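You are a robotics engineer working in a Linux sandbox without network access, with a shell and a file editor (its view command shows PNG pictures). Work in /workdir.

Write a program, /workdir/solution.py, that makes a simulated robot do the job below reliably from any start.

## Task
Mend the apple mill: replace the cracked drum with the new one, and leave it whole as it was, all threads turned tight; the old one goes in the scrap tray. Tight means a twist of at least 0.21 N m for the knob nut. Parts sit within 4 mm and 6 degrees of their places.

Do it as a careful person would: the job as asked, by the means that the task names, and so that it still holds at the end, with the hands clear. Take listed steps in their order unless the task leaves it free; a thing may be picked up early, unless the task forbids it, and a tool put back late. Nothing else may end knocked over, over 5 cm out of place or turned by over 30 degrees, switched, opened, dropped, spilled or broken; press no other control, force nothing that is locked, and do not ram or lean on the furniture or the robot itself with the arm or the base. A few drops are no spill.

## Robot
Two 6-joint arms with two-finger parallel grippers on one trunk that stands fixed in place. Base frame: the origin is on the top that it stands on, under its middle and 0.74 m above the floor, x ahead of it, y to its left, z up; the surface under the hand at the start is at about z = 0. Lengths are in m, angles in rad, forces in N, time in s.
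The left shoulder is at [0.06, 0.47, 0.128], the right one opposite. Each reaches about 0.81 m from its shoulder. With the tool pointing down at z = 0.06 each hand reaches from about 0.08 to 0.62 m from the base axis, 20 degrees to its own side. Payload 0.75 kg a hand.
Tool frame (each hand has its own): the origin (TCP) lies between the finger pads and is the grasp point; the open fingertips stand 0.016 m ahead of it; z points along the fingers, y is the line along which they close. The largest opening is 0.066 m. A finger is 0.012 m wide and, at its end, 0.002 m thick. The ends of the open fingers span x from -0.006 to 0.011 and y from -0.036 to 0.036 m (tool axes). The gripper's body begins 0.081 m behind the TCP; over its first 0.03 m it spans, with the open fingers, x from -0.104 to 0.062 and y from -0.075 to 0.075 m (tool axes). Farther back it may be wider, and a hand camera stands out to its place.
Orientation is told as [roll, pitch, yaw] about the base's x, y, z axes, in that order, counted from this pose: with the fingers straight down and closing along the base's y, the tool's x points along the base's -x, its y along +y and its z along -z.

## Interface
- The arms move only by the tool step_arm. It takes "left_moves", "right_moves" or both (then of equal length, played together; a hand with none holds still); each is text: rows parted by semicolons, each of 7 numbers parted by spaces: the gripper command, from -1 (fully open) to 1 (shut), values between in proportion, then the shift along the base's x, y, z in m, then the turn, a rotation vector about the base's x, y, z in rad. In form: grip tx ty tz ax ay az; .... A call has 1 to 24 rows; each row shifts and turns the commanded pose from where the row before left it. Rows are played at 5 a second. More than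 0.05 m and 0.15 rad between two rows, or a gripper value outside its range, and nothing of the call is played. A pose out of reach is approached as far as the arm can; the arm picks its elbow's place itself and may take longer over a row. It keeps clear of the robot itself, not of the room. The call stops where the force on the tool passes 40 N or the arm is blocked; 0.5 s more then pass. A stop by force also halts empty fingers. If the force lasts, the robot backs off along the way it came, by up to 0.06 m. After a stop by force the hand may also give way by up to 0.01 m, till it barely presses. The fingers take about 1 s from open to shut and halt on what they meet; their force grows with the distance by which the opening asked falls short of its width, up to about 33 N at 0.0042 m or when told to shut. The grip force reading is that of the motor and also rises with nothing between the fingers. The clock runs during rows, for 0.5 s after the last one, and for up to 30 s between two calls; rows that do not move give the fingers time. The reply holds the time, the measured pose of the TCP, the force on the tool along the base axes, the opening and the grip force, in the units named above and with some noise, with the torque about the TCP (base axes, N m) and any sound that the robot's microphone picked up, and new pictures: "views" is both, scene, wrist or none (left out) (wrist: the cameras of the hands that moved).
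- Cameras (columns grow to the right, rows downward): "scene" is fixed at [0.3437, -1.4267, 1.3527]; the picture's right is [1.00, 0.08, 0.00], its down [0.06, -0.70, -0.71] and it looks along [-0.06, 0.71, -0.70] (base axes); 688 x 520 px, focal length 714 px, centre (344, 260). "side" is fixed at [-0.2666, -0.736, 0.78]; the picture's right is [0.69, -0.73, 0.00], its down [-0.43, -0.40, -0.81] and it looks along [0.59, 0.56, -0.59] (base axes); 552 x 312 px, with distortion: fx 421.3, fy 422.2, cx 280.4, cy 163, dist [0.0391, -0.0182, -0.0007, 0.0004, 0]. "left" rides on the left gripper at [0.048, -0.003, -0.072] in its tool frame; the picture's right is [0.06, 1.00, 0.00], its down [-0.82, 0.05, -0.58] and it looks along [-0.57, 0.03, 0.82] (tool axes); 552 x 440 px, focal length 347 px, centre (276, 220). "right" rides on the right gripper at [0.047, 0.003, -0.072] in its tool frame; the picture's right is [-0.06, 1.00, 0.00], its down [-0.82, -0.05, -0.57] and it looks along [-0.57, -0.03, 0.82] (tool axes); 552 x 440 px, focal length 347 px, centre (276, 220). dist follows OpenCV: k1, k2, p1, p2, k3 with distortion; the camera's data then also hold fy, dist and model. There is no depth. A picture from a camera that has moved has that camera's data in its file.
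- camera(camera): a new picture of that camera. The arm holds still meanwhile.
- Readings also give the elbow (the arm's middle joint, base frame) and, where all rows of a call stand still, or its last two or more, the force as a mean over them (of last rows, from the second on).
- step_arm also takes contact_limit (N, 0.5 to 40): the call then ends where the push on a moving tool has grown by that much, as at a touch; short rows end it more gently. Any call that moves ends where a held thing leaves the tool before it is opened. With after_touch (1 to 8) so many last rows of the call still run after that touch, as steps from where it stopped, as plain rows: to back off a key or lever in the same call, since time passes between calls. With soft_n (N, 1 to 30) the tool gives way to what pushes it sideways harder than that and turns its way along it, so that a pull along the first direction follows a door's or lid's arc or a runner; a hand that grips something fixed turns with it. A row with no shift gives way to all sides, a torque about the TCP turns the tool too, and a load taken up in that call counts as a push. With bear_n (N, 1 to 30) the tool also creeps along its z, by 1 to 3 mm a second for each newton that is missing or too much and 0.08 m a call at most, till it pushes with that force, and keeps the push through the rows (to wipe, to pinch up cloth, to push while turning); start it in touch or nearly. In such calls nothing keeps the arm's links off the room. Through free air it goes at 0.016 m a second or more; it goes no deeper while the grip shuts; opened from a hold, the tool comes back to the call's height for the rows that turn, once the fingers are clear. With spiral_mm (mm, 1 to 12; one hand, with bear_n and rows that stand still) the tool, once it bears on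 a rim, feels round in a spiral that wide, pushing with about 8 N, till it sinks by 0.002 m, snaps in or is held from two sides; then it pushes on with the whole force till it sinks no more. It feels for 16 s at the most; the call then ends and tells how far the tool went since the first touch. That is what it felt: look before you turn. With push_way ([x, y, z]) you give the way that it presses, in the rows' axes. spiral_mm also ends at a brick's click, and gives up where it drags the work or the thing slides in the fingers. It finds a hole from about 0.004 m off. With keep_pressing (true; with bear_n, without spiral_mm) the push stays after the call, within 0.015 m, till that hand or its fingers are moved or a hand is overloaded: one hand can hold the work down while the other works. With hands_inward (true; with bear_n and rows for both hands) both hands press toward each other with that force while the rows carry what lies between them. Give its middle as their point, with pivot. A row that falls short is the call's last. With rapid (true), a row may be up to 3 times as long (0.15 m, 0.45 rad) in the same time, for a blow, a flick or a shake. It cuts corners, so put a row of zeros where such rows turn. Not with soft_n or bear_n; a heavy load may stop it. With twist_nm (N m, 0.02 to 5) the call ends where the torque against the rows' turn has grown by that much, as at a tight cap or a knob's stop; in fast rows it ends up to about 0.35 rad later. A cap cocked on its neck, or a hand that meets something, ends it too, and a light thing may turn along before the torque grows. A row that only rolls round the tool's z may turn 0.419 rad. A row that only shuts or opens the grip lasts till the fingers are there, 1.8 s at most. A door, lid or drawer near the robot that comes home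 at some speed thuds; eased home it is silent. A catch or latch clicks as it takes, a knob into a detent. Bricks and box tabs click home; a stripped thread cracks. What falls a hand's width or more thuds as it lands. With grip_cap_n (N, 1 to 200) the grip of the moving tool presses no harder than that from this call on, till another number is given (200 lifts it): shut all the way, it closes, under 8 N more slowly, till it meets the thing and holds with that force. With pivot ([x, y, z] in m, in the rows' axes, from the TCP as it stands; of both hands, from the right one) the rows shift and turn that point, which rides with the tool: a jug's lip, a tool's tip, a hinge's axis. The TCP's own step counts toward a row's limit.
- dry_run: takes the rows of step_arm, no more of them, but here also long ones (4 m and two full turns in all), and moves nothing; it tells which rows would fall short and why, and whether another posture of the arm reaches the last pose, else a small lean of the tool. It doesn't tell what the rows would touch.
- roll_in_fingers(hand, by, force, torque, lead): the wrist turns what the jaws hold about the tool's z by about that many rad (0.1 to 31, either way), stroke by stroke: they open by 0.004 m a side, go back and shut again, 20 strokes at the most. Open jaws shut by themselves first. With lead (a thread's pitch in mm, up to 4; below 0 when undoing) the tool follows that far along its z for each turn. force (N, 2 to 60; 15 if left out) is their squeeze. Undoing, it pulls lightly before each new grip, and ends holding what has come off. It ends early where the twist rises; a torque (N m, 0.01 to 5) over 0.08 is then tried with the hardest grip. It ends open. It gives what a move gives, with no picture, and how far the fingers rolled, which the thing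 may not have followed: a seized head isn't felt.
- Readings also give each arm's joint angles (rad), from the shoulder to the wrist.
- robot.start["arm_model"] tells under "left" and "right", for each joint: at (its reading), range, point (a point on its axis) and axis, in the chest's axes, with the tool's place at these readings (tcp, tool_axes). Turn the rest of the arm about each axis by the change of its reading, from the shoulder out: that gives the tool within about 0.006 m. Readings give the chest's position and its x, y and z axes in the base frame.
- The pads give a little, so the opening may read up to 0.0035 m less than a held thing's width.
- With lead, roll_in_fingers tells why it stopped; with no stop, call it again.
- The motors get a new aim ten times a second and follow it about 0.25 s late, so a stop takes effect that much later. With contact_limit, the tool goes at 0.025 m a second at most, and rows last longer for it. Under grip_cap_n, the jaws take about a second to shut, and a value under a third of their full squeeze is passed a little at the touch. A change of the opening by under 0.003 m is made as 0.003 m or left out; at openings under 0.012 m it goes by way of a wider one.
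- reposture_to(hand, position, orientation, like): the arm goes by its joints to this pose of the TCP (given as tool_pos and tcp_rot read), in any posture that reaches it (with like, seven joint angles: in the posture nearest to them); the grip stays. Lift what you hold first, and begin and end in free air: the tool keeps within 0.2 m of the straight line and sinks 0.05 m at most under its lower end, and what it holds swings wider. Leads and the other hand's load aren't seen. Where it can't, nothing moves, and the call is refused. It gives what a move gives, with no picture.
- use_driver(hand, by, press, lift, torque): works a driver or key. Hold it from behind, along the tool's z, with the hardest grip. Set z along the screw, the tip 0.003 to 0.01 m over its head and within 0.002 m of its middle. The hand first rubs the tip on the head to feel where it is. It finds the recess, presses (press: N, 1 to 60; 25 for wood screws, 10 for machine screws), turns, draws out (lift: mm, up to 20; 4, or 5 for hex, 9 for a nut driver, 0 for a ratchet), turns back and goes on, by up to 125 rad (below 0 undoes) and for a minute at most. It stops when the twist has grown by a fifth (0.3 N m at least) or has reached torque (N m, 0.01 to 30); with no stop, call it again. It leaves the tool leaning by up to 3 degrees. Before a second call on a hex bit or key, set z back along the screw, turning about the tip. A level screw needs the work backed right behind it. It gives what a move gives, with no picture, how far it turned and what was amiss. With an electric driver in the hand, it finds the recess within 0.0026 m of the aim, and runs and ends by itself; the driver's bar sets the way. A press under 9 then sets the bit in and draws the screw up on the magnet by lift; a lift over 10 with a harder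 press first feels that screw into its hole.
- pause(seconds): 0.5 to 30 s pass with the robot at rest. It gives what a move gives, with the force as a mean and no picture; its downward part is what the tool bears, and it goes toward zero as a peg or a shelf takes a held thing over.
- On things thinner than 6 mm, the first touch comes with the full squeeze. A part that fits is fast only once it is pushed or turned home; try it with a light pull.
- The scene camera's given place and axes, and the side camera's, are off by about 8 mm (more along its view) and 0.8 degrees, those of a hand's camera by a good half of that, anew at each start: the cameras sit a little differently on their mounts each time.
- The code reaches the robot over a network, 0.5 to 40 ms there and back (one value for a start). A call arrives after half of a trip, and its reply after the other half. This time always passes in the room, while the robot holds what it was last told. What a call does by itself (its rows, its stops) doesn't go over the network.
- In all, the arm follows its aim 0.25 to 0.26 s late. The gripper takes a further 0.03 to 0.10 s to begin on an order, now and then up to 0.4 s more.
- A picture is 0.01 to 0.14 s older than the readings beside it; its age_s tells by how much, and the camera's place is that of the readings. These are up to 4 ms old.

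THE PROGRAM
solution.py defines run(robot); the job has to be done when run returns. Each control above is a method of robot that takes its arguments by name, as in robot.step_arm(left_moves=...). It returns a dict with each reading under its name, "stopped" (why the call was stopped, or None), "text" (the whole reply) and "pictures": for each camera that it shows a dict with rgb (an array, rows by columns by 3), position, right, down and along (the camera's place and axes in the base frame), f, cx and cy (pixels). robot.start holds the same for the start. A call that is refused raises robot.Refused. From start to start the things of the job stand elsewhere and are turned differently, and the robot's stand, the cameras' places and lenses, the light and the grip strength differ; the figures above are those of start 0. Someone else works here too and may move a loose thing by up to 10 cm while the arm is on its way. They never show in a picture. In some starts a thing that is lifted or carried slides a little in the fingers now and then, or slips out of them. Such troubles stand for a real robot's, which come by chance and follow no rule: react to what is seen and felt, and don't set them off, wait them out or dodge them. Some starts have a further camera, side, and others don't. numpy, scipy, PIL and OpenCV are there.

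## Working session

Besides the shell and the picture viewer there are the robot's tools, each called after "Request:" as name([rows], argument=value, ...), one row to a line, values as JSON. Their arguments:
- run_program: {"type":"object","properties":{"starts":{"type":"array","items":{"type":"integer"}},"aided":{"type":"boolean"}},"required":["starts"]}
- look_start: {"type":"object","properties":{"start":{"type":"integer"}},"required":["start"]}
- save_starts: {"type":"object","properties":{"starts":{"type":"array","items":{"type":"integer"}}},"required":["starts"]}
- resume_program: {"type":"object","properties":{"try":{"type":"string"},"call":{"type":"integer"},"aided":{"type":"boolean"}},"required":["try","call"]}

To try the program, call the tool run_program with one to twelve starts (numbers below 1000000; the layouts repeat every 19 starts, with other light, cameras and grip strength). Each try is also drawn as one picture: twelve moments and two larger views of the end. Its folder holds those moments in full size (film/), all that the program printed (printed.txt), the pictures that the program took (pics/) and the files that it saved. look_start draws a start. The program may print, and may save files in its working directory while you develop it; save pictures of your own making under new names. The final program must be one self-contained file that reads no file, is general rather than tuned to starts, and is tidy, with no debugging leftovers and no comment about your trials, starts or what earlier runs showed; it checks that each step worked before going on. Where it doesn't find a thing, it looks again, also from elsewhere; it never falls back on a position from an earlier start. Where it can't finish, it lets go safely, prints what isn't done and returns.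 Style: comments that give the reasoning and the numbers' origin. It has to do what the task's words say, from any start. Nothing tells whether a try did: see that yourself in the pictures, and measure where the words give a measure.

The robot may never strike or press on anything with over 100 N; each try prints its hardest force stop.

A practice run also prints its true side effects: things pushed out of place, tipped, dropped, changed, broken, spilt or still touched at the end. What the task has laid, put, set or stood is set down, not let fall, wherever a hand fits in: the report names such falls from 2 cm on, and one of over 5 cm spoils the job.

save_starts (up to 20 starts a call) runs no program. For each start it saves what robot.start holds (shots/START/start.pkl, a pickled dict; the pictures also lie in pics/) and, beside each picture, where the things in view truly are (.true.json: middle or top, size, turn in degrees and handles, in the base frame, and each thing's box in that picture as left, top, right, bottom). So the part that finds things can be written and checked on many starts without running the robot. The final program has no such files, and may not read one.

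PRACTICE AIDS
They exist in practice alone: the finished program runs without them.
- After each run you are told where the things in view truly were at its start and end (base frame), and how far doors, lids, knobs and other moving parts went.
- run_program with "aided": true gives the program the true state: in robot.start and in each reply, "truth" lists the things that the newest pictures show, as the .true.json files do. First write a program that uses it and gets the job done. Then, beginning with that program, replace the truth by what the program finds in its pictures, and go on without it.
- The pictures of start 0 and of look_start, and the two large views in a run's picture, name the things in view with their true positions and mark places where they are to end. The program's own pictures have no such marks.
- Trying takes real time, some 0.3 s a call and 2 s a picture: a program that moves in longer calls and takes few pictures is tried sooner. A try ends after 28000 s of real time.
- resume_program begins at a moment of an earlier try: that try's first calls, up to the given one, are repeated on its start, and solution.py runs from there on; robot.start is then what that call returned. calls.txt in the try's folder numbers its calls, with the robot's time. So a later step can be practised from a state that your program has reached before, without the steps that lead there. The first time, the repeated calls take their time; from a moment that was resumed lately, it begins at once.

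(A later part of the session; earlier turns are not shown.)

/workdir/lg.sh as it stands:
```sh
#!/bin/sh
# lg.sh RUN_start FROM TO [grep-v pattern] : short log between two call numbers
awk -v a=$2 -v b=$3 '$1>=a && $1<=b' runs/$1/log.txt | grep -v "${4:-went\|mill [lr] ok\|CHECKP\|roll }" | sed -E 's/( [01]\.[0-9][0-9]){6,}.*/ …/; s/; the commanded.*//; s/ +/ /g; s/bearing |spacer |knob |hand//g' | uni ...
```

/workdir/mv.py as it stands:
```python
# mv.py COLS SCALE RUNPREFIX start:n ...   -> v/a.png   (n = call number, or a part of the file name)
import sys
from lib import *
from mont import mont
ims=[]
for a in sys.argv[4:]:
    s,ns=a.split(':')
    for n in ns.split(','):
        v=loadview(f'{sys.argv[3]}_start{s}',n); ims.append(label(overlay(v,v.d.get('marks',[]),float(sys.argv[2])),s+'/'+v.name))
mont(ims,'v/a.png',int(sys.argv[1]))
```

```bash
cd /workdir && cat src/e_bench.py
```

```text
# ------------------------------------------------------------------ the bench, and planning on it

HOVER = 50.0    # how far back from a grasp the hand waits to look
# Someone may move a loose thing unseen, so the hands cross the table above the tallest part on it:
# the wheel on its rim.
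CROSSING = 120.0
RAKE = 60.0     # how far a part is dragged to get it out of a narrow place


@dataclass(eq=False)
class Thing:
    name: str
    kind: Kind
    pose: np.ndarray = None     # in the mill's frame, or while it is held in the tool's; None till found
    place: "Place" = None       # what it sits in; None on the bare table
    places: list = field(default_factory=list)  # that it has been in or on its way to
    holder: Arm = None
    grasp: Grasp = None
    gripped: np.ndarray = None  # its pose in the tool's frame when it was taken, or last slid
    spot: np.ndarray = None     # on the table, where it was last to be set down
    tried: list = field(default_factory=list)   # the grasps that have gone wrong since it last arrived somewhere
    sure: bool = True           # has a close look told which way round it is?
    lost: bool = False
    faint: bool = False         # was it missed by a look although it was there?
    tight: bool = False

    @property
    def where(self):
        return self.pose if self.holder is None else self.holder.tool @ self.pose

    def place_at(self, where):
        return next((place for place in reversed(self.places) if place.holds(where)), None)


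@dataclass(eq=False)
class Place:
    host: Thing                 # None for the bare table
    poses: list                 # that a part may take there, in the host's frame
    length: float = 0.0         # of the way from the part's first touch to such a pose
    way: tuple = (0, 0, -1)     # along which it goes in, in the host's frame
    tip: tuple = None           # the part's point that has to meet a hole or a stud, if any has to
    push: float = 2.0           # how far past the pose it is pushed to be sure that it is home
    turning: bool = True        # has the part to turn as the host turns?
    lean: float = 35.0          # how far the tool may lean there, in degrees
    play: float = 4.0           # how far beside its way a part is still in it
    costs: list = None          # of the poses, where some are better than others

    @property
    def slid(self):
        """How far the host has slid along the way in.  The drum has play along its axle, and
        what goes on the axle is to end where it was in the mill, wherever the drum is."""
        host = self.host
        return (host.pose - host.place.seat)[:3, 3] @ self.way if host and host.place and not host.holder else 0.0

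    @property
    def depth(self):
        return self.length - self.slid

    @property
    def origin(self):
        return SAME if self.host is None else self.host.pose @ pose(np.multiply(self.way, -self.slid))

    @property
    def inward(self):
        return self.origin[:3, :3] @ self.way

    @property
    def seat(self):
        return self.origin @ self.poses[0]

    def holds(self, where):
        """Is a part with this pose in the place, or on its way into it?"""
        off = np.array([(self.origin @ local - where)[:3, 3] for local in self.poses])
        along = off @ self.inward
        return bool(((along > -6) & (along < self.depth) & (np.linalg.norm(np.cross(off, self.inward), axis=1) < self.play)).any())

    def ends(self, tool):
        """The tool's poses with the part home, and where it first touches."""
        return tool, shifted(tool, -self.depth * self.inward)

    def effort(self, arm, tool):
        return max(map(arm.effort, self.ends(tool))) if -tool[2, 2] > np.cos(self.lean * DEG) else np.inf


TABLE_TOP = Place(None, [], lean=72)


@dataclass
class Move:
    place: Place
    arm: Arm
    grasp: Grasp
    local: np.ndarray   # the part's pose in the place
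    twin: np.ndarray    # the turn, of those that change nothing, with which it goes there


class Blocked(Trouble):
    """A part that no hand can get at, and the other one that is in the way, if one is."""

    def __init__(self, thing, by=None):
        super().__init__(f"the {by.name} is in the way to the {thing.name}" if by else f"no hand gets at the {thing.name}")
        self.by = by


def joined(things):
    """One shape made of several things that stand fast together."""
    return Shape(*(solid.moved(thing.pose) for thing in things for solid in thing.kind.shape.solids))


def looking(target, distance, heading, slant, aside=0):
    """The tool's pose from which its camera sees a point, `slant` degrees off straight down, in
    the upper half of the picture, which the fingers leave free, and `aside` degrees off its middle."""
    view = pose(target) @ turned(Z, heading) @ turned(Y, -slant) @ pose(distance * Z)
    return view @ turned(X, aside) @ turned(Y, 20) @ pose(rotation=DOWN) @ pose((-47.6, 0, 71.7))


def hand_corners(opening):
    return np.vstack([solid.corners for solid in hand_solids(round(opening))])


def lowest_point(arm, tool):
    """The height of the hand or of its load, whichever is lower."""
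    load = apply(arm.held.pose, arm.held.kind.shape.corners) if arm.held else np.zeros((0, 3))
    return apply(tool, np.vstack([hand_corners(arm.opening), load]))[:, 2].min()


class Bench:
    """What is known of the things on the table, and how the arms get about among them."""

    def __init__(self, robot):
        self.robot = robot
        self.arms = [Arm(robot, name) for name in ("left", "right")]
        self.trunk = Thing("robot", Kind(ROBOT), SAME)
        self.frame = Thing("mill", Kind(FRAME), SAME)
        self.tray = Thing("scrap tray", Kind(TRAY))
        self.leaflet = Thing("leaflet", Kind(LEAFLET))
        self.stand = Thing("drum stand", Kind(STAND))
        self.block = Thing("slotted block", Kind(BLOCK))
        self.new_drum = Thing("new drum", NEW_DRUM_KIND)

        def fitted(name, kind, host, where, length, **details):
            place = Place(host, [where], length, **details)
            return Thing(name, kind, place.seat, place, [place])

        # The lengths are from where a stud's top, the axle's end or a wall's edge is first met.
        self.old_drum = fitted("cracked drum", OLD_DRUM_KIND, self.frame, pose(AXLE_Z * Z), 25)
        self.caps = [fitted("bearing cap", CAP_KIND, self.frame, side @ pose((0, STUDS[0][1], AXLE_Z)), STUD_TOP - AXLE_Z,
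                            tip=(36, 0, 0)) for side in turns(Z, 180)]
        self.ring = fitted("spacer ring", RING_KIND, self.old_drum, pose(-72.6 * Y), 36,
                           way=Y, tip=(0, 5.85, 0), push=0.5, turning=False)
        self.wheel = fitted("handwheel", WHEEL_KIND, self.old_drum, pose(-91.2 * Y), 21.5, way=Y, tip=(0, 9.8, 0), push=0.5)
        self.hopper = fitted("hopper", HOPPER_KIND, self.frame, pose(118 * Z), STUD_TOP - 118, tip=(0, 0, 0))
        self.nuts = [fitted("knob nut", NUT_KIND, self.frame, pose(stud + 126 * Z), STUD_TOP - 126, tip=(0, 0, 0), lean=5)
                     for stud in STUDS]
        self.parts = [self.old_drum, *self.caps, self.ring, self.wheel, self.hopper, *self.nuts]
        self.loose = [self.tray, self.leaflet, self.stand, self.block, self.new_drum]
        self.scrap = Place(self.tray, [pose(27.5 * Z) @ side @ pose(17 * Y) @ roll for side in turns(Z, 180) for roll in DRUM_FACES[:4]],
                           21, play=32)
        self.shunned = np.zeros((0, 3))     # spots on the table that did not look bare

    def bodies(self, but=()):
        return [(thing.kind.shape, thing.where) for thing in (self.trunk, self.frame, *self.parts, *self.loose)
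                if thing.pose is not None and thing not in but]

    def in_mill(self, thing):
        return thing is self.frame or bool(thing and thing.place and self.in_mill(thing.place.host))

    # -- room

    def obstacles(self, but=()):
        return np.vstack([apply(where, shape.skin[0]) for shape, where in self.bodies(but)])

    @staticmethod
    def clearance(points, arm, tool, opening, load=None):
        """About how near the hand, its load and the forearm come to the points and to the table."""
        groups = [(hand_solids(round(opening)), hand_corners(opening), tool)]
        if load:
            groups.append((load.kind.shape.solids, load.kind.shape.corners, tool @ load.pose))
        least = 40.0
        for solids, corners, where in groups:
            local = apply(inv(where), points)
            local = local[((local > corners.min(0) - 30) & (local < corners.max(0) + 30)).all(1)]
            least = min(least, apply(where, corners)[:, 2].min(), *(solid.outside(local).min(initial=40) for solid in solids))
        # The forearm with its motors is about 90 mm thick.
        elbow, wrist = apply(arm.base, arm.links(arm.joints_for(tool) + arm.errors[6:12])[:2])
        high = points[points[:, 2] > min(elbow[2], wrist[2]) - 85] - elbow
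        along = np.clip(high @ (wrist - elbow) / FOREARM ** 2, 0, 1)
        return min(least, np.linalg.norm(high - np.outer(along, wrist - elbow), axis=1).min(initial=85) - 45)

    def free_table(self, thing, rest):
        """A few spots with room round them, near the mill, and for each arm within easy reach."""
        # The wheel needs the space before it to come off and go on.
        points = np.vstack([self.obstacles([thing]), WHEEL.skin[0] + (0, -130, AXLE_Z), self.shunned])
        spots = apply(self.trunk.pose, np.mgrid[40:521:15, -450:451:15, 0:1].reshape(3, -1).T)

        def cells(at):
            return tuple(np.moveaxis(np.clip(at[..., :2] / 4 + 250.5, 0, 499).astype(int), -1, 0))

        bare = np.ones((500, 500), np.uint8)
        bare[cells(points[points[:, 2] < 330])] = 0
        distance = 4 * cv2.distanceTransform(bare, cv2.DIST_L2, 5)
        ways = [yaw @ rest for yaw in turns(Z, 45)]
        room = np.array([distance[cells(spots[:, None] + apply(way, thing.kind.shape.skin[0][::9]))].min(1) for way in ways]).T
        # The open fingers need 45 mm beside a thing; more makes every grasp possible.
        cost = np.where(room < 25, np.inf, (np.maximum(75 - room, 0) / 15) ** 2) + (spots ** 2).sum(1, keepdims=True) / 200 ** 2
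        chosen = set()
        for arm in self.arms:
            span = np.linalg.norm((spots - apply(arm.base, arm.shoulder))[:, :2], axis=1)
            left = cost.min(1) + np.isinf(cost).mean(1) * 2 + (np.maximum(abs(span - 370) - 110, 0) / 30) ** 2
            for _ in range(5):
                best = left.argmin()
                chosen.update((best, way) for way in np.flatnonzero(np.isfinite(cost[best])))
                left[np.linalg.norm(spots - spots[best], axis=1) < 80] = np.inf
        return replace(TABLE_TOP, poses=[pose(spots[k]) @ ways[way] for k, way in chosen], costs=[cost[k] for k in chosen])

    # -- choosing how to take a thing and where to put it

    def choose(self, thing, place, points, onward=(), gap=0.5):
        """The move into a place that has the least effort and the most room among the points, `gap` at least, and
        after which a move to one of the `onward` places is open, if any are named; None if no arm can do it."""
        origin, host = thing.place or TABLE_TOP, place.origin
        source = thing.where if thing.holder or thing.place else thing.kind.levelled(thing.pose)

        def crowding(arm, grasp, where, at):
            tool = where @ grasp.tool
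            room = min(self.clearance(points, arm, arm.within_reach(tool @ pose(-HOVER * Z)), WIDEST),
                       *(self.clearance(points, arm, end, grasp.opening) for end in at.ends(tool)))
            # A part sits in the hand up to 2 mm off the plan, which is not to make that plan fail.
            return np.inf if room < (gap - 2 if thing.holder else gap) else (max(14 - room, 0) / 4) ** 2

        @cache
        def crowding_at_source(arm, grasp):
            return 0 if thing.holder else crowding(arm, grasp, source, origin)

        @cache
        def leads_on(i):
            there = replace(thing, pose=host @ place.poses[i], place=None, holder=None, tried=[])
            return not onward or any(self.choose(there, better, points) for better in onward)

        if thing.holder:
            holds = [(0, thing.holder, replace(thing.grasp, tool=inv(thing.pose)))]
        else:
            holds = [(origin.effort(arm, source @ grasp.tool) + grasp.cost + 3 * thing.tried.count(grasp), arm, grasp)
                     for arm in self.arms for grasp in thing.kind.grasps if thing.tried.count(grasp) < 2]
        moves = []
        for cost, arm, grasp in (hold for hold in holds if np.isfinite(hold[0])):
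            roll, twins = arm.joints_for(source @ grasp.tool)[5], thing.kind.twins
            if place.host is None and place.poses:
                # The table's poses face every way, so the twin with the most upright tool is enough.
                twins = [min(twins, key=lambda twin: round((place.poses[0] @ twin @ grasp.tool)[2, 2], 2))]
            for (i, local), twin in itertools.product(enumerate(place.poses), twins):
                tool = host @ local @ twin @ grasp.tool
                total = cost + place.effort(arm, tool) + (0 if place.costs is None else place.costs[i])
                if np.isfinite(total):
                    moves.append((total + 0.15 * abs(arm.joints_for(tool)[5] - roll), i, Move(place, arm, grasp, local, twin)))
        # Room takes long to work out, so that is done only for moves that may still be the best.
        least, best = np.inf, None
        for total, i, move in sorted(moves, key=lambda item: item[0]):
            if total < least and (total := total + crowding_at_source(move.arm, move.grasp)) < least:
                total += crowding(move.arm, move.grasp, host @ move.local @ move.twin, place)
                if total < least and leads_on(i):
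                    least, best = total, move
        return best

    def plan(self, thing, place):
        """The next move toward a place: straight there if it can be; else to the table for a new grip, as
        nearly upright as can be, and best so that a better move can follow.  A part that
        cannot be made out in the fingers needs a new grip in any case."""
        points = self.obstacles([thing])
        targets = [place] if place.host and not thing.lost else []
        targets += [self.free_table(thing, rest) for rest in thing.kind.rests]
        for foresight, (k, target) in itertools.product((True, False), enumerate(targets)):
            if move := self.choose(thing, target, points, targets[:k] if foresight else ()):
                return move
        for other in (*self.parts, self.new_drum):
            if not (other is thing or other.place or thing.holder):
                points = self.obstacles([thing, other])
                if any(self.choose(thing, target, points) for target in targets):
                    other.spot, self.shunned = None, np.vstack([self.shunned, apply(other.pose, other.kind.shape.skin[0])])
                    raise Blocked(thing, other)
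        # Last, the soft arm may brush a neighbour, with a few newtons.
        for target in targets:
            if move := self.choose(thing, target, self.obstacles([thing]), gap=-2.5):
                return move
        if thing.holder or thing.tried:
            thing.sure, thing.tried = bool(thing.holder), []
            raise Trouble(f"no arm can take the {thing.name} where it is to go")
        raise Blocked(thing)

    def raking(self, thing):
        """The arm, the pose of its shut fingers and the way with which a part is best dragged out of a narrow
        place.  The fingertips go behind it, or else press on its top."""
        points, skin = self.obstacles([thing]), apply(thing.pose, thing.kind.shape.skin[0])
        chart, both, options = cKDTree(points[:, :2]), np.vstack([points, skin]), []
        ways = sorted((heading[:3, 0] for heading in turns(Z, 30)),
                      key=lambda way: -sum(chart.query((skin + share * RAKE * way)[:, :2])[0].min() for share in (0.3, 0.6, 1)))
        for rank, way in enumerate(ways[:4]):
            beside = abs(np.cross(skin - skin.mean(0), way)[:, 2])
            back, *tops = (skin[(skin @ toward - 0.3 * beside).argmax()] for toward in (Z / 4 - way, Z - way / 20, Z + way / 20))
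            for tip, press in ((back - 6 * way - 6 * Z, 0), *((top - 3 * Z, 8) for top in tops)):
                for arm, heading, lean in itertools.product(self.arms, range(0, 360, 45), range(-50, 51, 25)):
                    tool = above(tip, heading) @ turned(Y, lean) @ pose((-3.6, 0, -15.8))
                    end, hover = shifted(tool, RAKE * way), tool @ pose(-HOVER * Z)
                    if np.isfinite(cost := max(map(arm.effort, (tool, end, hover)))):
                        room = min(self.clearance(both, arm, shifted(tool, press * Z), 0), self.clearance(points, arm, end, 0),
                                   self.clearance(both, arm, hover, WIDEST))
                        if room > 0:
                            options.append((cost + rank + press + max(4 - room, 0), arm, tool, way))
        if not options:
            raise Trouble(f"no fingertip gets at the {thing.name}")
        return min(options, key=lambda option: option[0])[1:]

    # -- getting there

    def route(self, arm, goal):
        """The lowest clear way up, across and down, as three lists of joint angles; None if there is none."""
        points, start = self.obstacles([arm.held]), arm.tool

        def room(tool):
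            return self.clearance(points, arm, tool, arm.opening, arm.held)

        # A fast move keeps 20 mm off everything, but its ends may lie in narrow places.
        ends = [(end, min(room(end), 5) - 2) for end in (start, goal)]

        def clear(path):
            for q in path[::-2]:
                tool = arm.tool_at(q)
                needed = min(least + 0.2 * np.linalg.norm(change_to(tool, end) * (1, 1, 0, 0, 0, 80)) for end, least in ends)
                if not arm.allowed(q) or room(tool) < min(needed, 20):
                    return False
            return True

        far = np.linalg.norm((goal - start)[:2, 3]) > 60
        lowest = max(end[2, 3] + far * max(CROSSING - lowest_point(arm, end), 0) for end in (start, goal))
        # The way round the mast draws the arm in, or swings it to one side.
        detours = [np.zeros(6), np.array([0, -0.4, 0.4, 0, 0, 0]), *np.outer((0.3, -0.3, 0.6, -0.6), np.eye(6)[0])]
        for detour, height in itertools.product(detours, np.arange(lowest, max(lowest + 1, 400), 20)):
            up, over = (end if height < end[2, 3] + 1 else arm.within_reach(shifted(end, (height - end[2, 3]) * Z))
                        for end in (start, goal))
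            first, last = arm.joints_for(up), arm.joints_for(over)
            shares = np.linspace(0, 1, 3 + int(np.linalg.norm((last - first) * (50, 50, 30, 20, 20, 10)) + 100 * abs(detour).max()))
            across = [first + share * (last - first) + detour * np.sqrt(2 * min(share, 1 - share)) for share in shares]
            down = arm.line(goal, over)
            if clear(across) and clear(down):
                return arm.line(up), across, down
        return None

    def travel(self, arm, goal):
        """Takes a hand to a pose some way off, after the other one has made room."""
        for other in self.arms:
            if other is not arm:
                self.rest(other)
        self.go(arm, goal)

    def go(self, arm, goal):
        legs = self.route(arm, goal)
        if not legs:
            raise Trouble(f"the {arm.name} arm has no clear way")
        for leg, speed in zip(legs, (10, 18, 12) if arm.held else (16, 27, 16)):
            if abs(np.array(leg) - arm.q).max() > 0.01:
                arm.follow(leg, speed)
        arm.local = SAME
        arm.anchor()

    def aside(self, arm):
        """Out on an arm's own side, higher than anything on the table."""
        return self.trunk.pose @ above((300, arm.side * 500, 330))

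    def rest(self, arm):
        if apart(arm.tool, self.aside(arm))[0] > 60:
            self.go(arm, self.aside(arm))
```

```bash
cd /workdir && python3 mv.py 3 0.85 043 50:520,524 53:342,349 55:310,313 59:545,548 2>&1 | head; cat harness.py; cat exp20.py; cat mk.sh
```

```text
# ---- dev harness (never part of the final file)
import pickle, base64, zlib, time, io, traceback
np.set_printoptions(precision=1, suppress=True, linewidth=220)
class Proxy:
    def __init__(s, robot, n=0): s._r, s.n, s.start, s.Refused, s.log, s.truth, s.t = robot, n, robot.start, robot.Refused, [], {}, 0; s.note(robot.start)
    def note(s, r):
        if r.get('truth'):
            for k in {t['name'] for t in r['truth']}: s.truth[k] = [t for t in r['truth'] if t['name'] == k]
            s.fresh = r['truth']
        s.last = r; s.t = r.get('t', s.t)
    def __getattr__(s, k):
        f = getattr(s._r, k)
        def g(**a):
            s.n += 1
            r = f(**a); s.note(r)
            odd = [l for l in r['text'].split('\n') if l and not l.startswith(('t:', 'left_', 'right_', 'chest', 'truth', 'stops so far')) and 'joints allow' not in l]
            if k != 'camera' and (odd or r['stopped']): say('   !!', k, r['stopped'], ' | '.join(odd)[:400])
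            return r
        return g
RB = [None]; LOG = []
def say(*a): LOG.append('%d ' % RB[0].n + ' '.join(map(str, a))); open('log.txt', 'a').write(LOG[-1] + '\n')
_print = print
def print(*a): say('PRINT', *a); _print(RB[0].n, *a)
class _P(pickle.Pickler):
    def persistent_id(s, o):
        if isinstance(o, Proxy): return 'robot'
        if isinstance(o, (Shape, Kind)) or o is SAME:
            for k, v in globals().items():
                if v is o: return 'g:' + k
        if isinstance(o, type) and globals().get(o.__name__) is o and o.__module__ == Arm.__module__: return 'g:' + o.__name__
        if isinstance(o, dict) and 'pictures' in o: return 'start'
        if isinstance(o, View): return 'none'
def checkpoint(name, state):
    b = io.BytesIO(); _P(b).dump(state); open(f'ck_{name}_{RB[0].n}.pkl', 'wb').write(b.getvalue()); say('CHECKPOINT', name)
def restore(robot):
    class U(pickle.Unpickler):
        def persistent_load(s, k): return robot if k == 'robot' else robot.start if k == 'start' else None if k == 'none' else globals()[k[2:]]
    robot.n = STATE_N
    return U(io.BytesIO(zlib.decompress(base64.b64decode(STATE)))).load()
def d6(c): return np.r_[c[:3], c[3:] / DEG]
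def f1(v): return '[' + ' '.join('%.1f' % x for x in np.ravel(v)) + ']'
def p6(t): return f1(np.r_[t[:3, 3], Rotation.from_matrix(t[:3, :3]).as_euler('xyz') / DEG])
M = [None]
def truth_of(thing, near):
    """true centre in the mill frame (aided runs)"""
    name = {'hopper': 'wooden hopper'}.get(thing.name, thing.name)
    ts = [t for t in getattr(RB[0], 'fresh', []) if t['name'] == name and 'centre' in t]
    if not ts or M[0] is None: return ''
    c = apply(near, thing.kind.shape.middle); t = min(ts, key=lambda t: np.linalg.norm(np.array(t['centre']) * 1000 - M[0] - c))
    return 'err %s y%s t%s' % (f1(c - np.array(t['centre']) * 1000 + M[0]), t['yaw'], t.get('tilt'))
def wrap(cls, name, before=None, after=None):
    f = getattr(cls, name)
    def g(self, *a, **k):
        st = before(self, *a, **k) if before else None
        r = f(self, *a, **k)
        if after: after(self, r, st, *a, **k)
        return r
    setattr(cls, name, g)
CUR = {}; FITS = []
def flush_view():
    if CUR: pickle.dump(dict(CUR, camera=CUR['view'].camera, doubt=CUR['view'].doubt, view=None), open('view_%04d_%s.pkl' % (CUR['n'], CUR['arm']), 'wb'))
def _looked(arm, view, st):
    CUR.clear(); CUR.update(view=view, n=RB[0].n, png=cv2.imencode('.png', view.rgb)[1], f=view.f, centre=view.centre, blind=np.packbits(view.blind), tint=arm.tint, arm=arm.name, tool=arm.tool, opening=arm.opening, q=arm.q, marks=[], fits=[], truth=RB[0].last.get('truth'), m=M[0]); flush_view()
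wrap(Arm, 'look', after=_looked)
_locate = locate
def locate(view, shape, where, cov, others=(), tries=3):
    s = _locate(view, shape, where, cov, others, tries); FITS.append((s, where, cov, shape, others)); return s
def shape_name(shape): return next((k for k, v in globals().items() if v is shape), None)
def note_fit(view, fit, pose_now):
    s, where, cov, shape, others = fit
    if CUR.get('view') is view:
        CUR['marks'].append(Outline(view, shape, pose_now, others, gap=6).pixels)
        CUR['fits'].append(dict(shape=shape_name(shape), where=where, cov=cov, pose=pose_now, merit=s.merit, others=[(shape_name(o), w) for o, w in others])); flush_view()
def _milled(b, r, st, arm, view, *a):
    s = FITS[-1][0]; say('  mill', arm.name[0], 'ok' if r else 'NO', '%.2f/%d' % (s.share, s.count), 'jump', f1(d6(change_to(arm.tool, st)))); note_fit(view, FITS[-1], SAME if r else s.pose); FITS.clear()
wrap(Watcher, 'sight_mill', lambda b, arm, view, *a: arm.tool, _milled)
def _followed(b, r, st, view, thing, doubting=False):
    before, n = st; us = FITS[:n]; u = max(us, key=lambda f: f[0].merit); w = FITS[-1][0]
    ref = thing.holder.tool[:3, :3] if thing.holder else np.eye(3); c = change_to(thing.where, before).reshape(2, 3) @ ref
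    say('  %s %s' % ('held' if thing.holder else 'see', thing.name), 'ok' if r else 'NO', '%.2f/%d %.2f' % (u[0].merit, u[0].count, w.merit if len(FITS) > n else 0), 'WIDE' if len(FITS) > n and w.merit > u[0].merit + .08 else '', 'd', f1(d6(c.ravel())), truth_of(thing, thing.where), ' '.join('%.2f' % f[0].merit for f in us) if n > 1 else '')
    note_fit(view, u, thing.where if r else u[0].pose); FITS.clear()
wrap(Watcher, 'follow', lambda b, view, thing, *a, **k: (FITS.clear(), (thing.where, 1 if thing.sure else len(thing.kind.spins)))[1], _followed)
def _fitted(shape, r, st, *a):
    say('  find', shape_name(shape), None if r is None else p6(r), ' '.join('%.2f' % f[0].merit for f in FITS)); FITS.clear()
wrap(Watcher, 'best_fit', lambda *a: FITS.clear(), _fitted); Watcher.best_fit = staticmethod(Watcher.best_fit)
def _chose(b, r, st, thing, place, *a, **k):
    place = r.place
    arm = r.arm; g = place.origin @ r.local @ r.twin @ r.grasp.tool; s = thing.where @ r.grasp.tool
    say(' choose', thing.name, '->', place.host.name if place.host else 'table', arm.name, 'from', p6(s), 'e%.1f' % arm.effort(s), 'to', p6(g), 'e%.1f' % arm.effort(g), '%.1fs' % (time.process_time() - st))
wrap(Bench, 'plan', lambda *a, **k: time.process_time(), _chose)
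for _n in ('inspect', 'search'): wrap(Watcher, _n, lambda b, thing, _n=_n: say(' ' + _n, thing.name))
wrap(Bench, 'go', after=lambda b, r, st, arm, goal, *a, **k: say('  went', arm.name[0], p6(goal), 'miss', f1(d6(change_to(arm.tool, goal)))))
def begin(robot):
    robot = RB[0] = Proxy(robot)
    h = robot.truth.get('wooden hopper')
    if h and not STATE: M[0] = np.array(h[0]['centre']) * 1000 * [1, 1, 0]
    return robot
wrap(Mechanic,'close_on',after=lambda arm,r,st,thing,*a:say('  closed %.1f'%arm.opening,'F %.0f'%arm.squeeze)); Mechanic.close_on=staticmethod(Mechanic.close_on)
wrap(Arm,'slide',after=lambda arm,r,st,goal,speed=6,free=True:None if free else say('  push miss',f1(d6(change_to(arm.tool,goal))),'F',f1(arm.force)))
wrap(Mechanic,'roll',after=lambda arm,r,st,angle,*a,**k:say('  roll %.3f'%angle,'tq %.2f lag %.3f z %.1f open %.1f'%(arm.torque[2],arm.aim[5]-arm.q[5],arm.tool[2,3],arm.opening),f1(arm.force)) if arm.grip>0 else None); Mechanic.roll=staticmethod(Mechanic.roll)
import os
START=int(os.getcwd().split('start')[-1].split('_')[0]) if 'start' in os.getcwd() else -1
DROP=[]; DROPS={}
def _drop(b,r,st,arm):
    """practice only: lets the part fall as a slip would"""
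    if DROP and arm.held:
        h=DROP.pop(0); say('FORCED DROP',arm.held.name,h); t=arm.held; h,tilt=h if isinstance(h,tuple) else (h,0)
        arm.slide(arm.within_reach(shifted(arm.tool,h*Z)@turned(X,tilt)),6); arm.held=None; arm.open_to(arm.opening+6)
        arm.slide(arm.within_reach(shifted(arm.tool,12*Z)),6); arm.held=t; arm.open_to(0)
wrap(Mechanic,'withdraw',after=_drop)
SLIP=[]; SLIPS={}; _go=Bench.go
def _slipgo(b,arm,goal):
    """practice only: lets the part fall somewhere on its way"""
    if SLIP and arm.held and (legs:=b.route(arm,goal)):
        s=SLIP.pop(0); path=sum(map(list,legs),[]); P=np.array([arm.tool_at(q)[:3,3] for q in [arm.q]+path]); d=np.cumsum(np.linalg.norm(np.diff(P,axis=0),axis=1))
        cut=[q for q,x in zip(path,d) if x<=s]
        if cut: arm.follow(cut,14)
        t=arm.held; say('FORCED DROP',t.name,'%.0f'%s,p6(t.where)); arm.held=None; arm.open_to(arm.opening+7); arm.play([arm.aim]*3); arm.held=t; arm.open_to(0)
    _go(b,arm,goal)
Bench.go=_slipgo
SAID=[]
def print(*a):
    say('PRINT', *a); SAID.append(a)
    if not str(a[0]).startswith('Trying'): _print(RB[0].n, *a)
    elif SAID[-4:]==[a]*4 and 'slipped' not in a[0]: SAID.clear(); raise Trouble('4x '+a[0])
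def job(robot, trick=None):
    """the job with checkpoints; trick(b, k, steps) may return True to end"""
    import resource
    robot=begin(robot); t0=time.process_time(); k=-1; bad=[]
    try:
        if STATE: b,M[0],k0,steps=restore(robot)
        else: b=Mechanic(robot); steps=b.steps()+[(b.old_drum,b.scrap)]; b.survey(); k0=0
        for k,(part,place) in enumerate(steps):
            if k<k0: continue
            checkpoint('s%02d'%k,(b,M[0],k,steps)); say('STEP',k,part.name,'t',robot.t,'rss',resource.getrusage(0).ru_maxrss//1024)
            if trick and trick(b,k,steps): break
            if k==16: part.sure=False
            DROP[:]=DROPS.get(k,[]); SLIP[:]=SLIPS.get(k,[])
            if part in bad: continue
            try: b.bring(part,place)
            except Trouble as e:
                if not (DROPS or SLIPS): raise
                print('STEPFAIL',k,e); bad.append(part); b.stand_clear()
        b.stand_clear()
        print('DONE t',robot.t,'cpu %.0f'%(time.process_time()-t0))
    except Exception as e: say('FAILED step',k,traceback.format_exc()[-1500:]); _print('FAILED',k,repr(e)); isinstance(e,Trouble) and b.stand_clear()
def run(robot):
    rng=np.random.default_rng(START)
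    for k in range(16):
        p,s=rng.random(),rng.uniform(0,160)
        if p<{2:.8,3:.4,12:.4}.get(k,.25): SLIPS[k]=[s]
    job(robot)
#!/bin/sh
# mk.sh [experiment.py [checkpoint.pkl]] -> solution.py   (no args: the final file)
if [ -z "$1" ]; then cat src/*.py > solution.py; else
cat src/*.py harness.py > solution.py
if [ -n "$2" ]; then python3 -c "
import sys,zlib,base64
f=sys.argv[1]; print('STATE=%r\nSTATE_N=%s'%(base64.b64encode(zlib.compress(open(f,'rb').read())).decode(),f[:-4].split('_')[-1]))" $2 >> solution.py; else echo "STATE=None" >> solution.py; fi
cat $1 >> solution.py; fi
python3 -m py_compile solution.py
```

View /workdir/v/a.png

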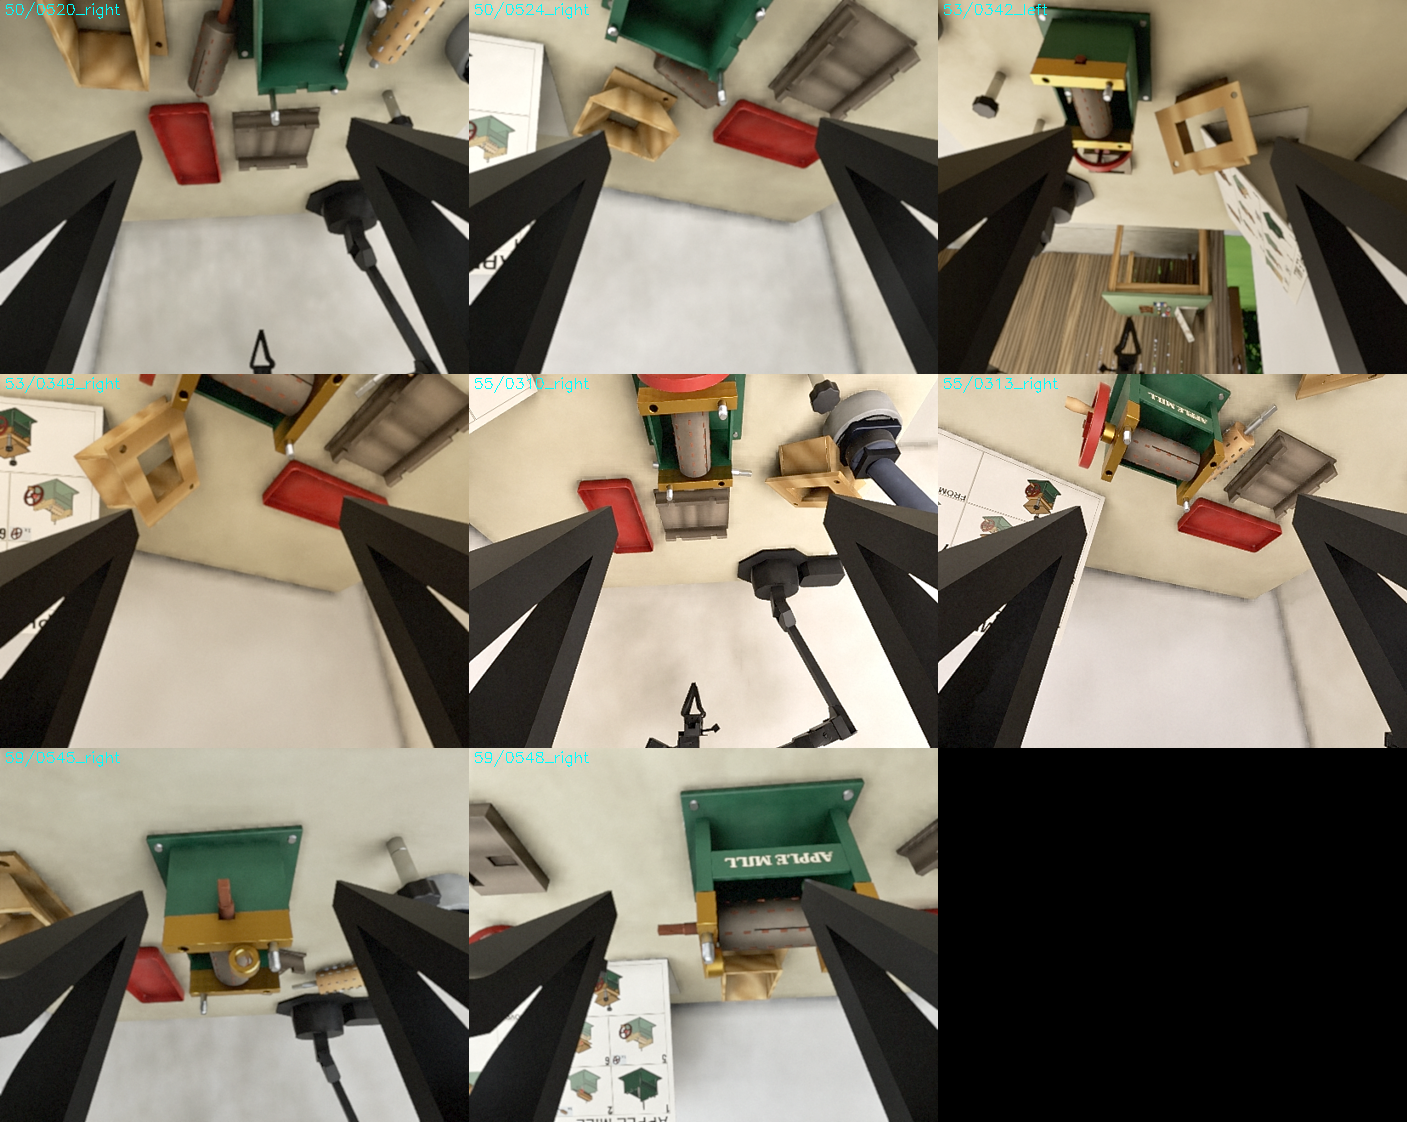

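```bash
cd /workdir && ./lg.sh 043_start50 495 620 | cut -c1-220 | head -70; ls runs/043_start50 | grep ck_; cat ck.py
```

```text
497 see cracked drum ok 0.67/278 0.00 d [-0.0 -0.4 -0.6 -0.2 0.4 -0.1] err [-0.1 -0.3 -0.3] y-90.0 t11 
499 closed 45.6 F 32
500 push miss [0.3 0.6 -6.4 0.7 0.0 -0.1] F [0.9 -3.0 -7.2]
501 push miss [0.2 0.9 -3.3 0.3 0.0 0.0] F [0.0 -0.4 -7.1]
501 choose cracked drum -> scrap tray left from [0.5 -3.1 133.6 -179.4 14.3 89.5] e0.5 to [175.4 273.6 35.7 -180.0 14.5 90.3] e0.3 0.1s
502 FORCED DROP cracked drum 158 [73.0 60.5 181.4 1.8 11.9 -0.7]
505 PRINT Trying again: the cracked drum has slipped out of the fingers.
509 search cracked drum
520 find OLD_DRUM None …
524 find OLD_DRUM None …
532 find OLD_DRUM None …
590 find OLD_DRUM None …
590 PRINT Trying again: the cracked drum is nowhere to be seen.
590 search cracked drum
602 find OLD_DRUM None …
606 find OLD_DRUM None …
614 find OLD_DRUM None …
ck_s00_59.pkl
ck_s01_138.pkl
ck_s02_218.pkl
ck_s03_300.pkl
ck_s04_388.pkl
ck_s05_420.pkl
ck_s06_451.pkl
ck_s07_483.pkl
ck_s08_845.pkl
ck_s09_874.pkl
ck_s10_1055.pkl
ck_s11_1107.pkl
ck_s12_1150.pkl
ck_s13_1307.pkl
ck_s14_1362.pkl
ck_s15_1450.pkl
ck_s16_1532.pkl
"""load(run_start, step) -> Mechanic from a checkpoint; why(b,thing) lists grasps"""
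import sys,io,glob
exec(open('top.py').read().split("if __name__=='__main__':\n    out")[0])
def load(run,step):
    r=R(); r.start=pickle.load(open('shots/0/start.pkl','rb'))
    class U(pickle.Unpickler):
        def persistent_load(s,k): return r if k=='robot' else r.start if k=='start' else None if k=='none' else globals()[k[2:]]
        def find_class(s,m,n): return globals()[n] if n in ('Mechanic','Arm','Thing','Place','Kind','Grasp','Move','Shape','Solid') else super().find_class(m,n)
    return U(open(glob.glob(f'runs/{run}/ck_s{step:02d}_*.pkl')[0],'rb')).load()[0]
def p6(t): return np.r_[t[:3,3],Rotation.from_matrix(t[:3,:3]).as_euler('xyz')/DEG].round(0).tolist()
def why(b,t,n=8):
    rows=[]
    for a in b.arms:
        for g in t.kind.grasps:
            tool=t.pose@g.tool; e=(t.place or TABLE_TOP).effort(a,tool)
            if np.isfinite(e):
                per=[(min(b.clearance(apply(o.where,o.kind.shape.skin[0]),a,x,w) for x,w in ((tool,g.opening),(a.within_reach(tool@pose(-50*Z)),66))),o.name) for o in (b.trunk,b.frame,*b.parts,*b.loose) if o is not t and o.pose is not None]
                rows.append((min(per)[0],a.name,round(e,1),tool[:3,2].round(2).tolist(),[(round(r),n) for r,n in sorted(per)[:2]],'table %.1f'%apply(tool,hand_corners(g.opening))[:,2].min()))
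    print(t.name,p6(t.pose),'place',t.place and t.place.host.name,len(rows),'reachable')
    for r in sorted(rows,key=lambda r:-r[0])[:n]: print('  %.1f'%r[0],*r[1:])
```

```bash
cd /workdir && cat src/a_geom.py
```

```text
"""Mends the apple mill: takes it apart, lays the cracked drum in the scrap tray, fits the new
drum, puts everything back where it was and tightens both knob nuts.

The arms' readings are off by some mm and degrees, and the parts fit to less than a mm.  So
everything is reckoned in the frame of the mill, which is bolted down:

* Seeing: the shapes of the things are fitted to the edges in the hand cameras' pictures.  Each
  sight of the mill also corrects what an arm believes of its own joints and camera.
* Planning: arm, grasp, parking spot and way are chosen anew for every move, by reach and by the
  room among the things where they were last seen.
* Handling: a part is lined up by sight, put in with a look after each short push, and seen to
  sit before the next one is begun.  A part that has slipped or was moved is searched for and
  taken again, by way of the table if it has to be stood up first.
"""

import itertools
from contextlib import suppress
from dataclasses import dataclass, field, replace
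from functools import cache, cached_property

import cv2
import numpy as np
from scipy.optimize import least_squares
from scipy.spatial import cKDTree
from scipy.spatial.transform import Rotation

# ------------------------------------------------------------------ poses
# Lengths are millimetres everywhere but in the calls to the robot.  A pose is a
# 4 x 4 matrix; a small change of pose is a shift and a turn about its own origin,
# both along the base axes.

DEG = np.pi / 180
X, Y, Z = np.eye(3)
SAME = np.eye(4)


def turn(vector):
    return cv2.Rodrigues(np.asarray(vector, float))[0]


def turn_of(matrix):
    return Rotation.from_matrix(matrix).as_rotvec()


def pose(place=(0, 0, 0), rotation=None):
    result = np.eye(4)
    result[:3, 3] = place
    if rotation is not None:
        result[:3, :3] = rotation
    return result


def turned(axis, degrees):
    return pose(rotation=turn(axis * degrees * DEG))


def inv(t):
    return pose(-t[:3, :3].T @ t[:3, 3], t[:3, :3].T)


def apply(t, points):
    return np.asarray(points, float) @ t[:3, :3].T + t[:3, 3]


def shifted(t, shift):
    return pose(t[:3, 3] + shift, t[:3, :3])


def nudged(t, change):
    return pose(t[:3, 3] + change[:3], turn(change[3:]) @ t[:3, :3])


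def pivoted(t, pivot, vector):
    return pose(pivot, turn(vector)) @ shifted(t, -pivot)


def change_to(new, old):
    return np.r_[new[:3, 3] - old[:3, 3], turn_of(new[:3, :3] @ old[:3, :3].T)]


def unit(v):
    return v / np.maximum(np.linalg.norm(v, axis=-1, keepdims=True), 1e-12)


def swing(a, b):
    """The smallest turn that takes one unit vector to another."""
    return unit(np.cross(a, b)) * np.arctan2(np.linalg.norm(np.cross(a, b)), a @ b)


def cross_matrix(v):
    return np.array([[0, -v[2], v[1]], [v[2], 0, -v[0]], [-v[1], v[0], 0]])


def lever(arm):
    """Maps a change of pose to the same change as seen at a point `arm` away."""
    result = np.eye(6)
    result[:3, 3:] = -cross_matrix(arm)
    return result


def spread(mm, degrees):
    """Covariance of a pose from its deviations along and about the axes."""
    return np.diag(np.r_[np.ones(3) * mm, np.ones(3) * degrees * DEG] ** 2)


def carried(cov, where, about=None):
    """A covariance given in a pose's own axes, as it holds for that pose in the base axes,
    or for a pose `about` that is fast with it."""
    both = np.kron(np.eye(2), where[:3, :3])
    if about is not None:
        both = lever(about[:3, 3] - where[:3, 3]) @ both
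    return both @ cov @ both.T


def apart(a, b):
    """The distance (mm) and the angle (degrees) between two poses."""
    change = change_to(a, b)
    return np.linalg.norm(change[:3]), np.linalg.norm(change[3:]) / DEG


def wrapped(angle, period=2 * np.pi):
    return (angle + period / 2) % period - period / 2


def yaw_of(t):
    return np.arctan2(t[1, 0] - t[0, 1], t[0, 0] + t[1, 1])


def flattened(t):
    """The nearest pose that stands level on the table."""
    return pose(t[:3, 3] * (1, 1, 0), turn(Z * yaw_of(t)))


# ------------------------------------------------------------------ shapes

class Solid:
    """A convex body between two like polygons, less any convex holes."""

    def __init__(self, first, second, stuff=None, holes=()):
        self.stuff, self.holes = stuff, holes
        first, second = np.array(first, float), np.array(second, float)
        self.corners = np.vstack([first, second])
        n = len(first)
        i, j = np.arange(n), (np.arange(n) + 1) % n
        sides = np.cross(second[j] - first, second - first[j])
        ends = [np.cross(p - p.mean(0), p[j] - p.mean(0)).sum(0) for p in (first, second)]
        normals = unit(np.vstack([sides, *ends]))
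        on_face = np.vstack([(first + first[j] + second + second[j]) / 4, first.mean(0), second.mean(0)])
        normals *= np.sign(((on_face - self.corners.mean(0)) * normals).sum(1))[:, None]
        self.planes = np.c_[normals, (normals * on_face).sum(1)]
        self.edges = np.stack([np.vstack([first, second, first[j]]), np.vstack([first[j], second[j], second[j]])], 1)
        self.edge_faces = np.c_[np.r_[i, i, i], np.r_[np.full(n, n), np.full(n, n + 1), j]]

    def moved(self, where):
        return Solid(*np.split(apply(where, self.corners), 2), self.stuff, [hole.moved(where) for hole in self.holes])

    def outside(self, points):
        """How far at least each point lies outside it; below zero within."""
        far = (self.planes[:, :3] @ points.T - self.planes[:, 3:]).max(0)
        for hole in self.holes:
            far = np.maximum(far, -hole.outside(points))
        return far

    def surface(self, gap, scale=0.998):
        """Points just under its faces and those of its holes, at most `gap` apart."""
        def between(a, b):
            return np.linspace(a, b, 2 + int(np.linalg.norm(b - a, axis=1).max() / gap)).reshape(-1, 3)

        ends = self.corners.reshape(2, -1, 3)
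        rims = between(self.corners, np.roll(ends, 1, 1).reshape(-1, 3)).reshape(-1, *ends.shape)
        first, second = rims[:, 0].reshape(-1, 3), rims[:, 1].reshape(-1, 3)
        points = np.vstack([between(first, second)] + [between(rim, 0 * rim + rim.mean(0)) for rim in (first, second)])
        points = self.corners.mean(0) + scale * (points - self.corners.mean(0))
        if not self.holes:
            return points
        points = np.vstack([points] + [hole.surface(gap, 1.002) for hole in self.holes])
        return points[self.outside(points) < 0.005]


def slab(x, y, z):
    return [(x[0], y[0], z), (x[1], y[0], z), (x[1], y[1], z), (x[0], y[1], z)]


def both_ways(span):
    return span if isinstance(span, tuple) else (-span, span)


def box(x, y, z, stuff=None, holes=()):
    """Each span is (from, to), or one number for as much either way."""
    x, y, z = map(both_ways, (x, y, z))
    return Solid(slab(x, y, z[0]), slab(x, y, z[1]), stuff, holes)


def rod(axis, span, radius, stuff=None, holes=(), at=(0, 0, 0), facets=24):
    """A cylinder along a coordinate axis; with two radii, a cone."""
    angle = (np.arange(facets) + 0.5) * 2 * np.pi / facets
    circle = np.outer(np.cos(angle), np.roll(axis, 1)) + np.outer(np.sin(angle), np.roll(axis, 2))
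    ends = [circle * r + axis * s + at for r, s in zip(np.ones(2) * radius, both_ways(span))]
    return Solid(*ends, stuff, holes)


class Shape:
    """A rigid part: its solids, packed for casting rays and listing edges."""

    def __init__(self, *solids, creases=True):
        self.solids, self.creases = solids, creases
        holes = [(k, hole) for k, solid in enumerate(solids) for hole in solid.holes]
        every = list(solids) + [hole for _, hole in holes]
        sizes = [len(s.planes) for s in every]
        self.starts = np.cumsum([0] + sizes[:-1])
        self.planes = np.vstack([s.planes for s in every])
        self.hole_in = [(k, len(solids) + i) for i, (k, _) in enumerate(holes)]
        self.stuff = np.array([s.stuff for s in solids])
        self.edges = np.vstack([s.edges for s in every])
        self.edge_faces = np.vstack([s.edge_faces + start for s, start in zip(every, self.starts)])
        self.of_hole = np.concatenate([np.full(len(s.edges), k >= len(solids)) for k, s in enumerate(every)])
        normals = self.planes[self.edge_faces, :3]
        self.sharp = (normals[:, 0] * normals[:, 1]).sum(1) < np.cos(32 * DEG)
        self.corners = np.vstack([s.corners for s in solids])
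        self.middle = (self.corners.min(0) + self.corners.max(0)) / 2
        self.radius = np.linalg.norm(self.corners - self.middle, axis=1).max()

    @cached_property
    def skin(self):
        """Points all over its surface, and the stuff at each."""
        gap = np.clip(self.radius / 22, 2, 12)
        faces = [solid.surface(gap) for solid in self.solids]
        points, stuff = np.vstack(faces), np.repeat(self.stuff, [len(face) for face in faces])
        kept = np.unique(np.round(points / gap * 1.4), axis=0, return_index=True)[1]
        return points[kept], stuff[kept]

    def cast(self, origin, rays):
        """How far along each ray the part is met (inf if not), and its stuff there."""
        depth, stuff = np.full(len(rays), np.inf), np.zeros(len(rays), int)
        near = np.linalg.norm(np.cross(unit(rays), self.middle - origin), axis=1) < self.radius
        if not near.any():
            return depth, stuff
        slope = (self.planes[:, :3] @ rays[near].T).astype(np.float32)
        slope[slope == 0] = 1e-9
        t = (self.planes[:, 3] - self.planes[:, :3] @ origin).astype(np.float32)[:, None] / slope
        ends = np.r_[self.starts[1:], len(t)]
        enter, leave = np.where(slope < 0, t, -np.inf), np.where(slope > 0, t, np.inf)
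        enter = np.array([enter[a:b].max(0) for a, b in zip(self.starts, ends)])
        leave = np.array([leave[a:b].min(0) for a, b in zip(self.starts, ends)])
        for k, h in self.hole_in * 2:
            inside = (enter[h] < enter[k] + 0.02) & (leave[h] > enter[k]) & (leave[h] > enter[h])
            enter[k] = np.where(inside, leave[h], enter[k])
        n = len(self.solids)
        met = np.where((enter[:n] < leave[:n] - 0.02) & (enter[:n] > 0), enter[:n], np.inf)
        depth[near], stuff[near] = met.min(0), self.stuff[met.argmin(0)]
        return depth, stuff
```

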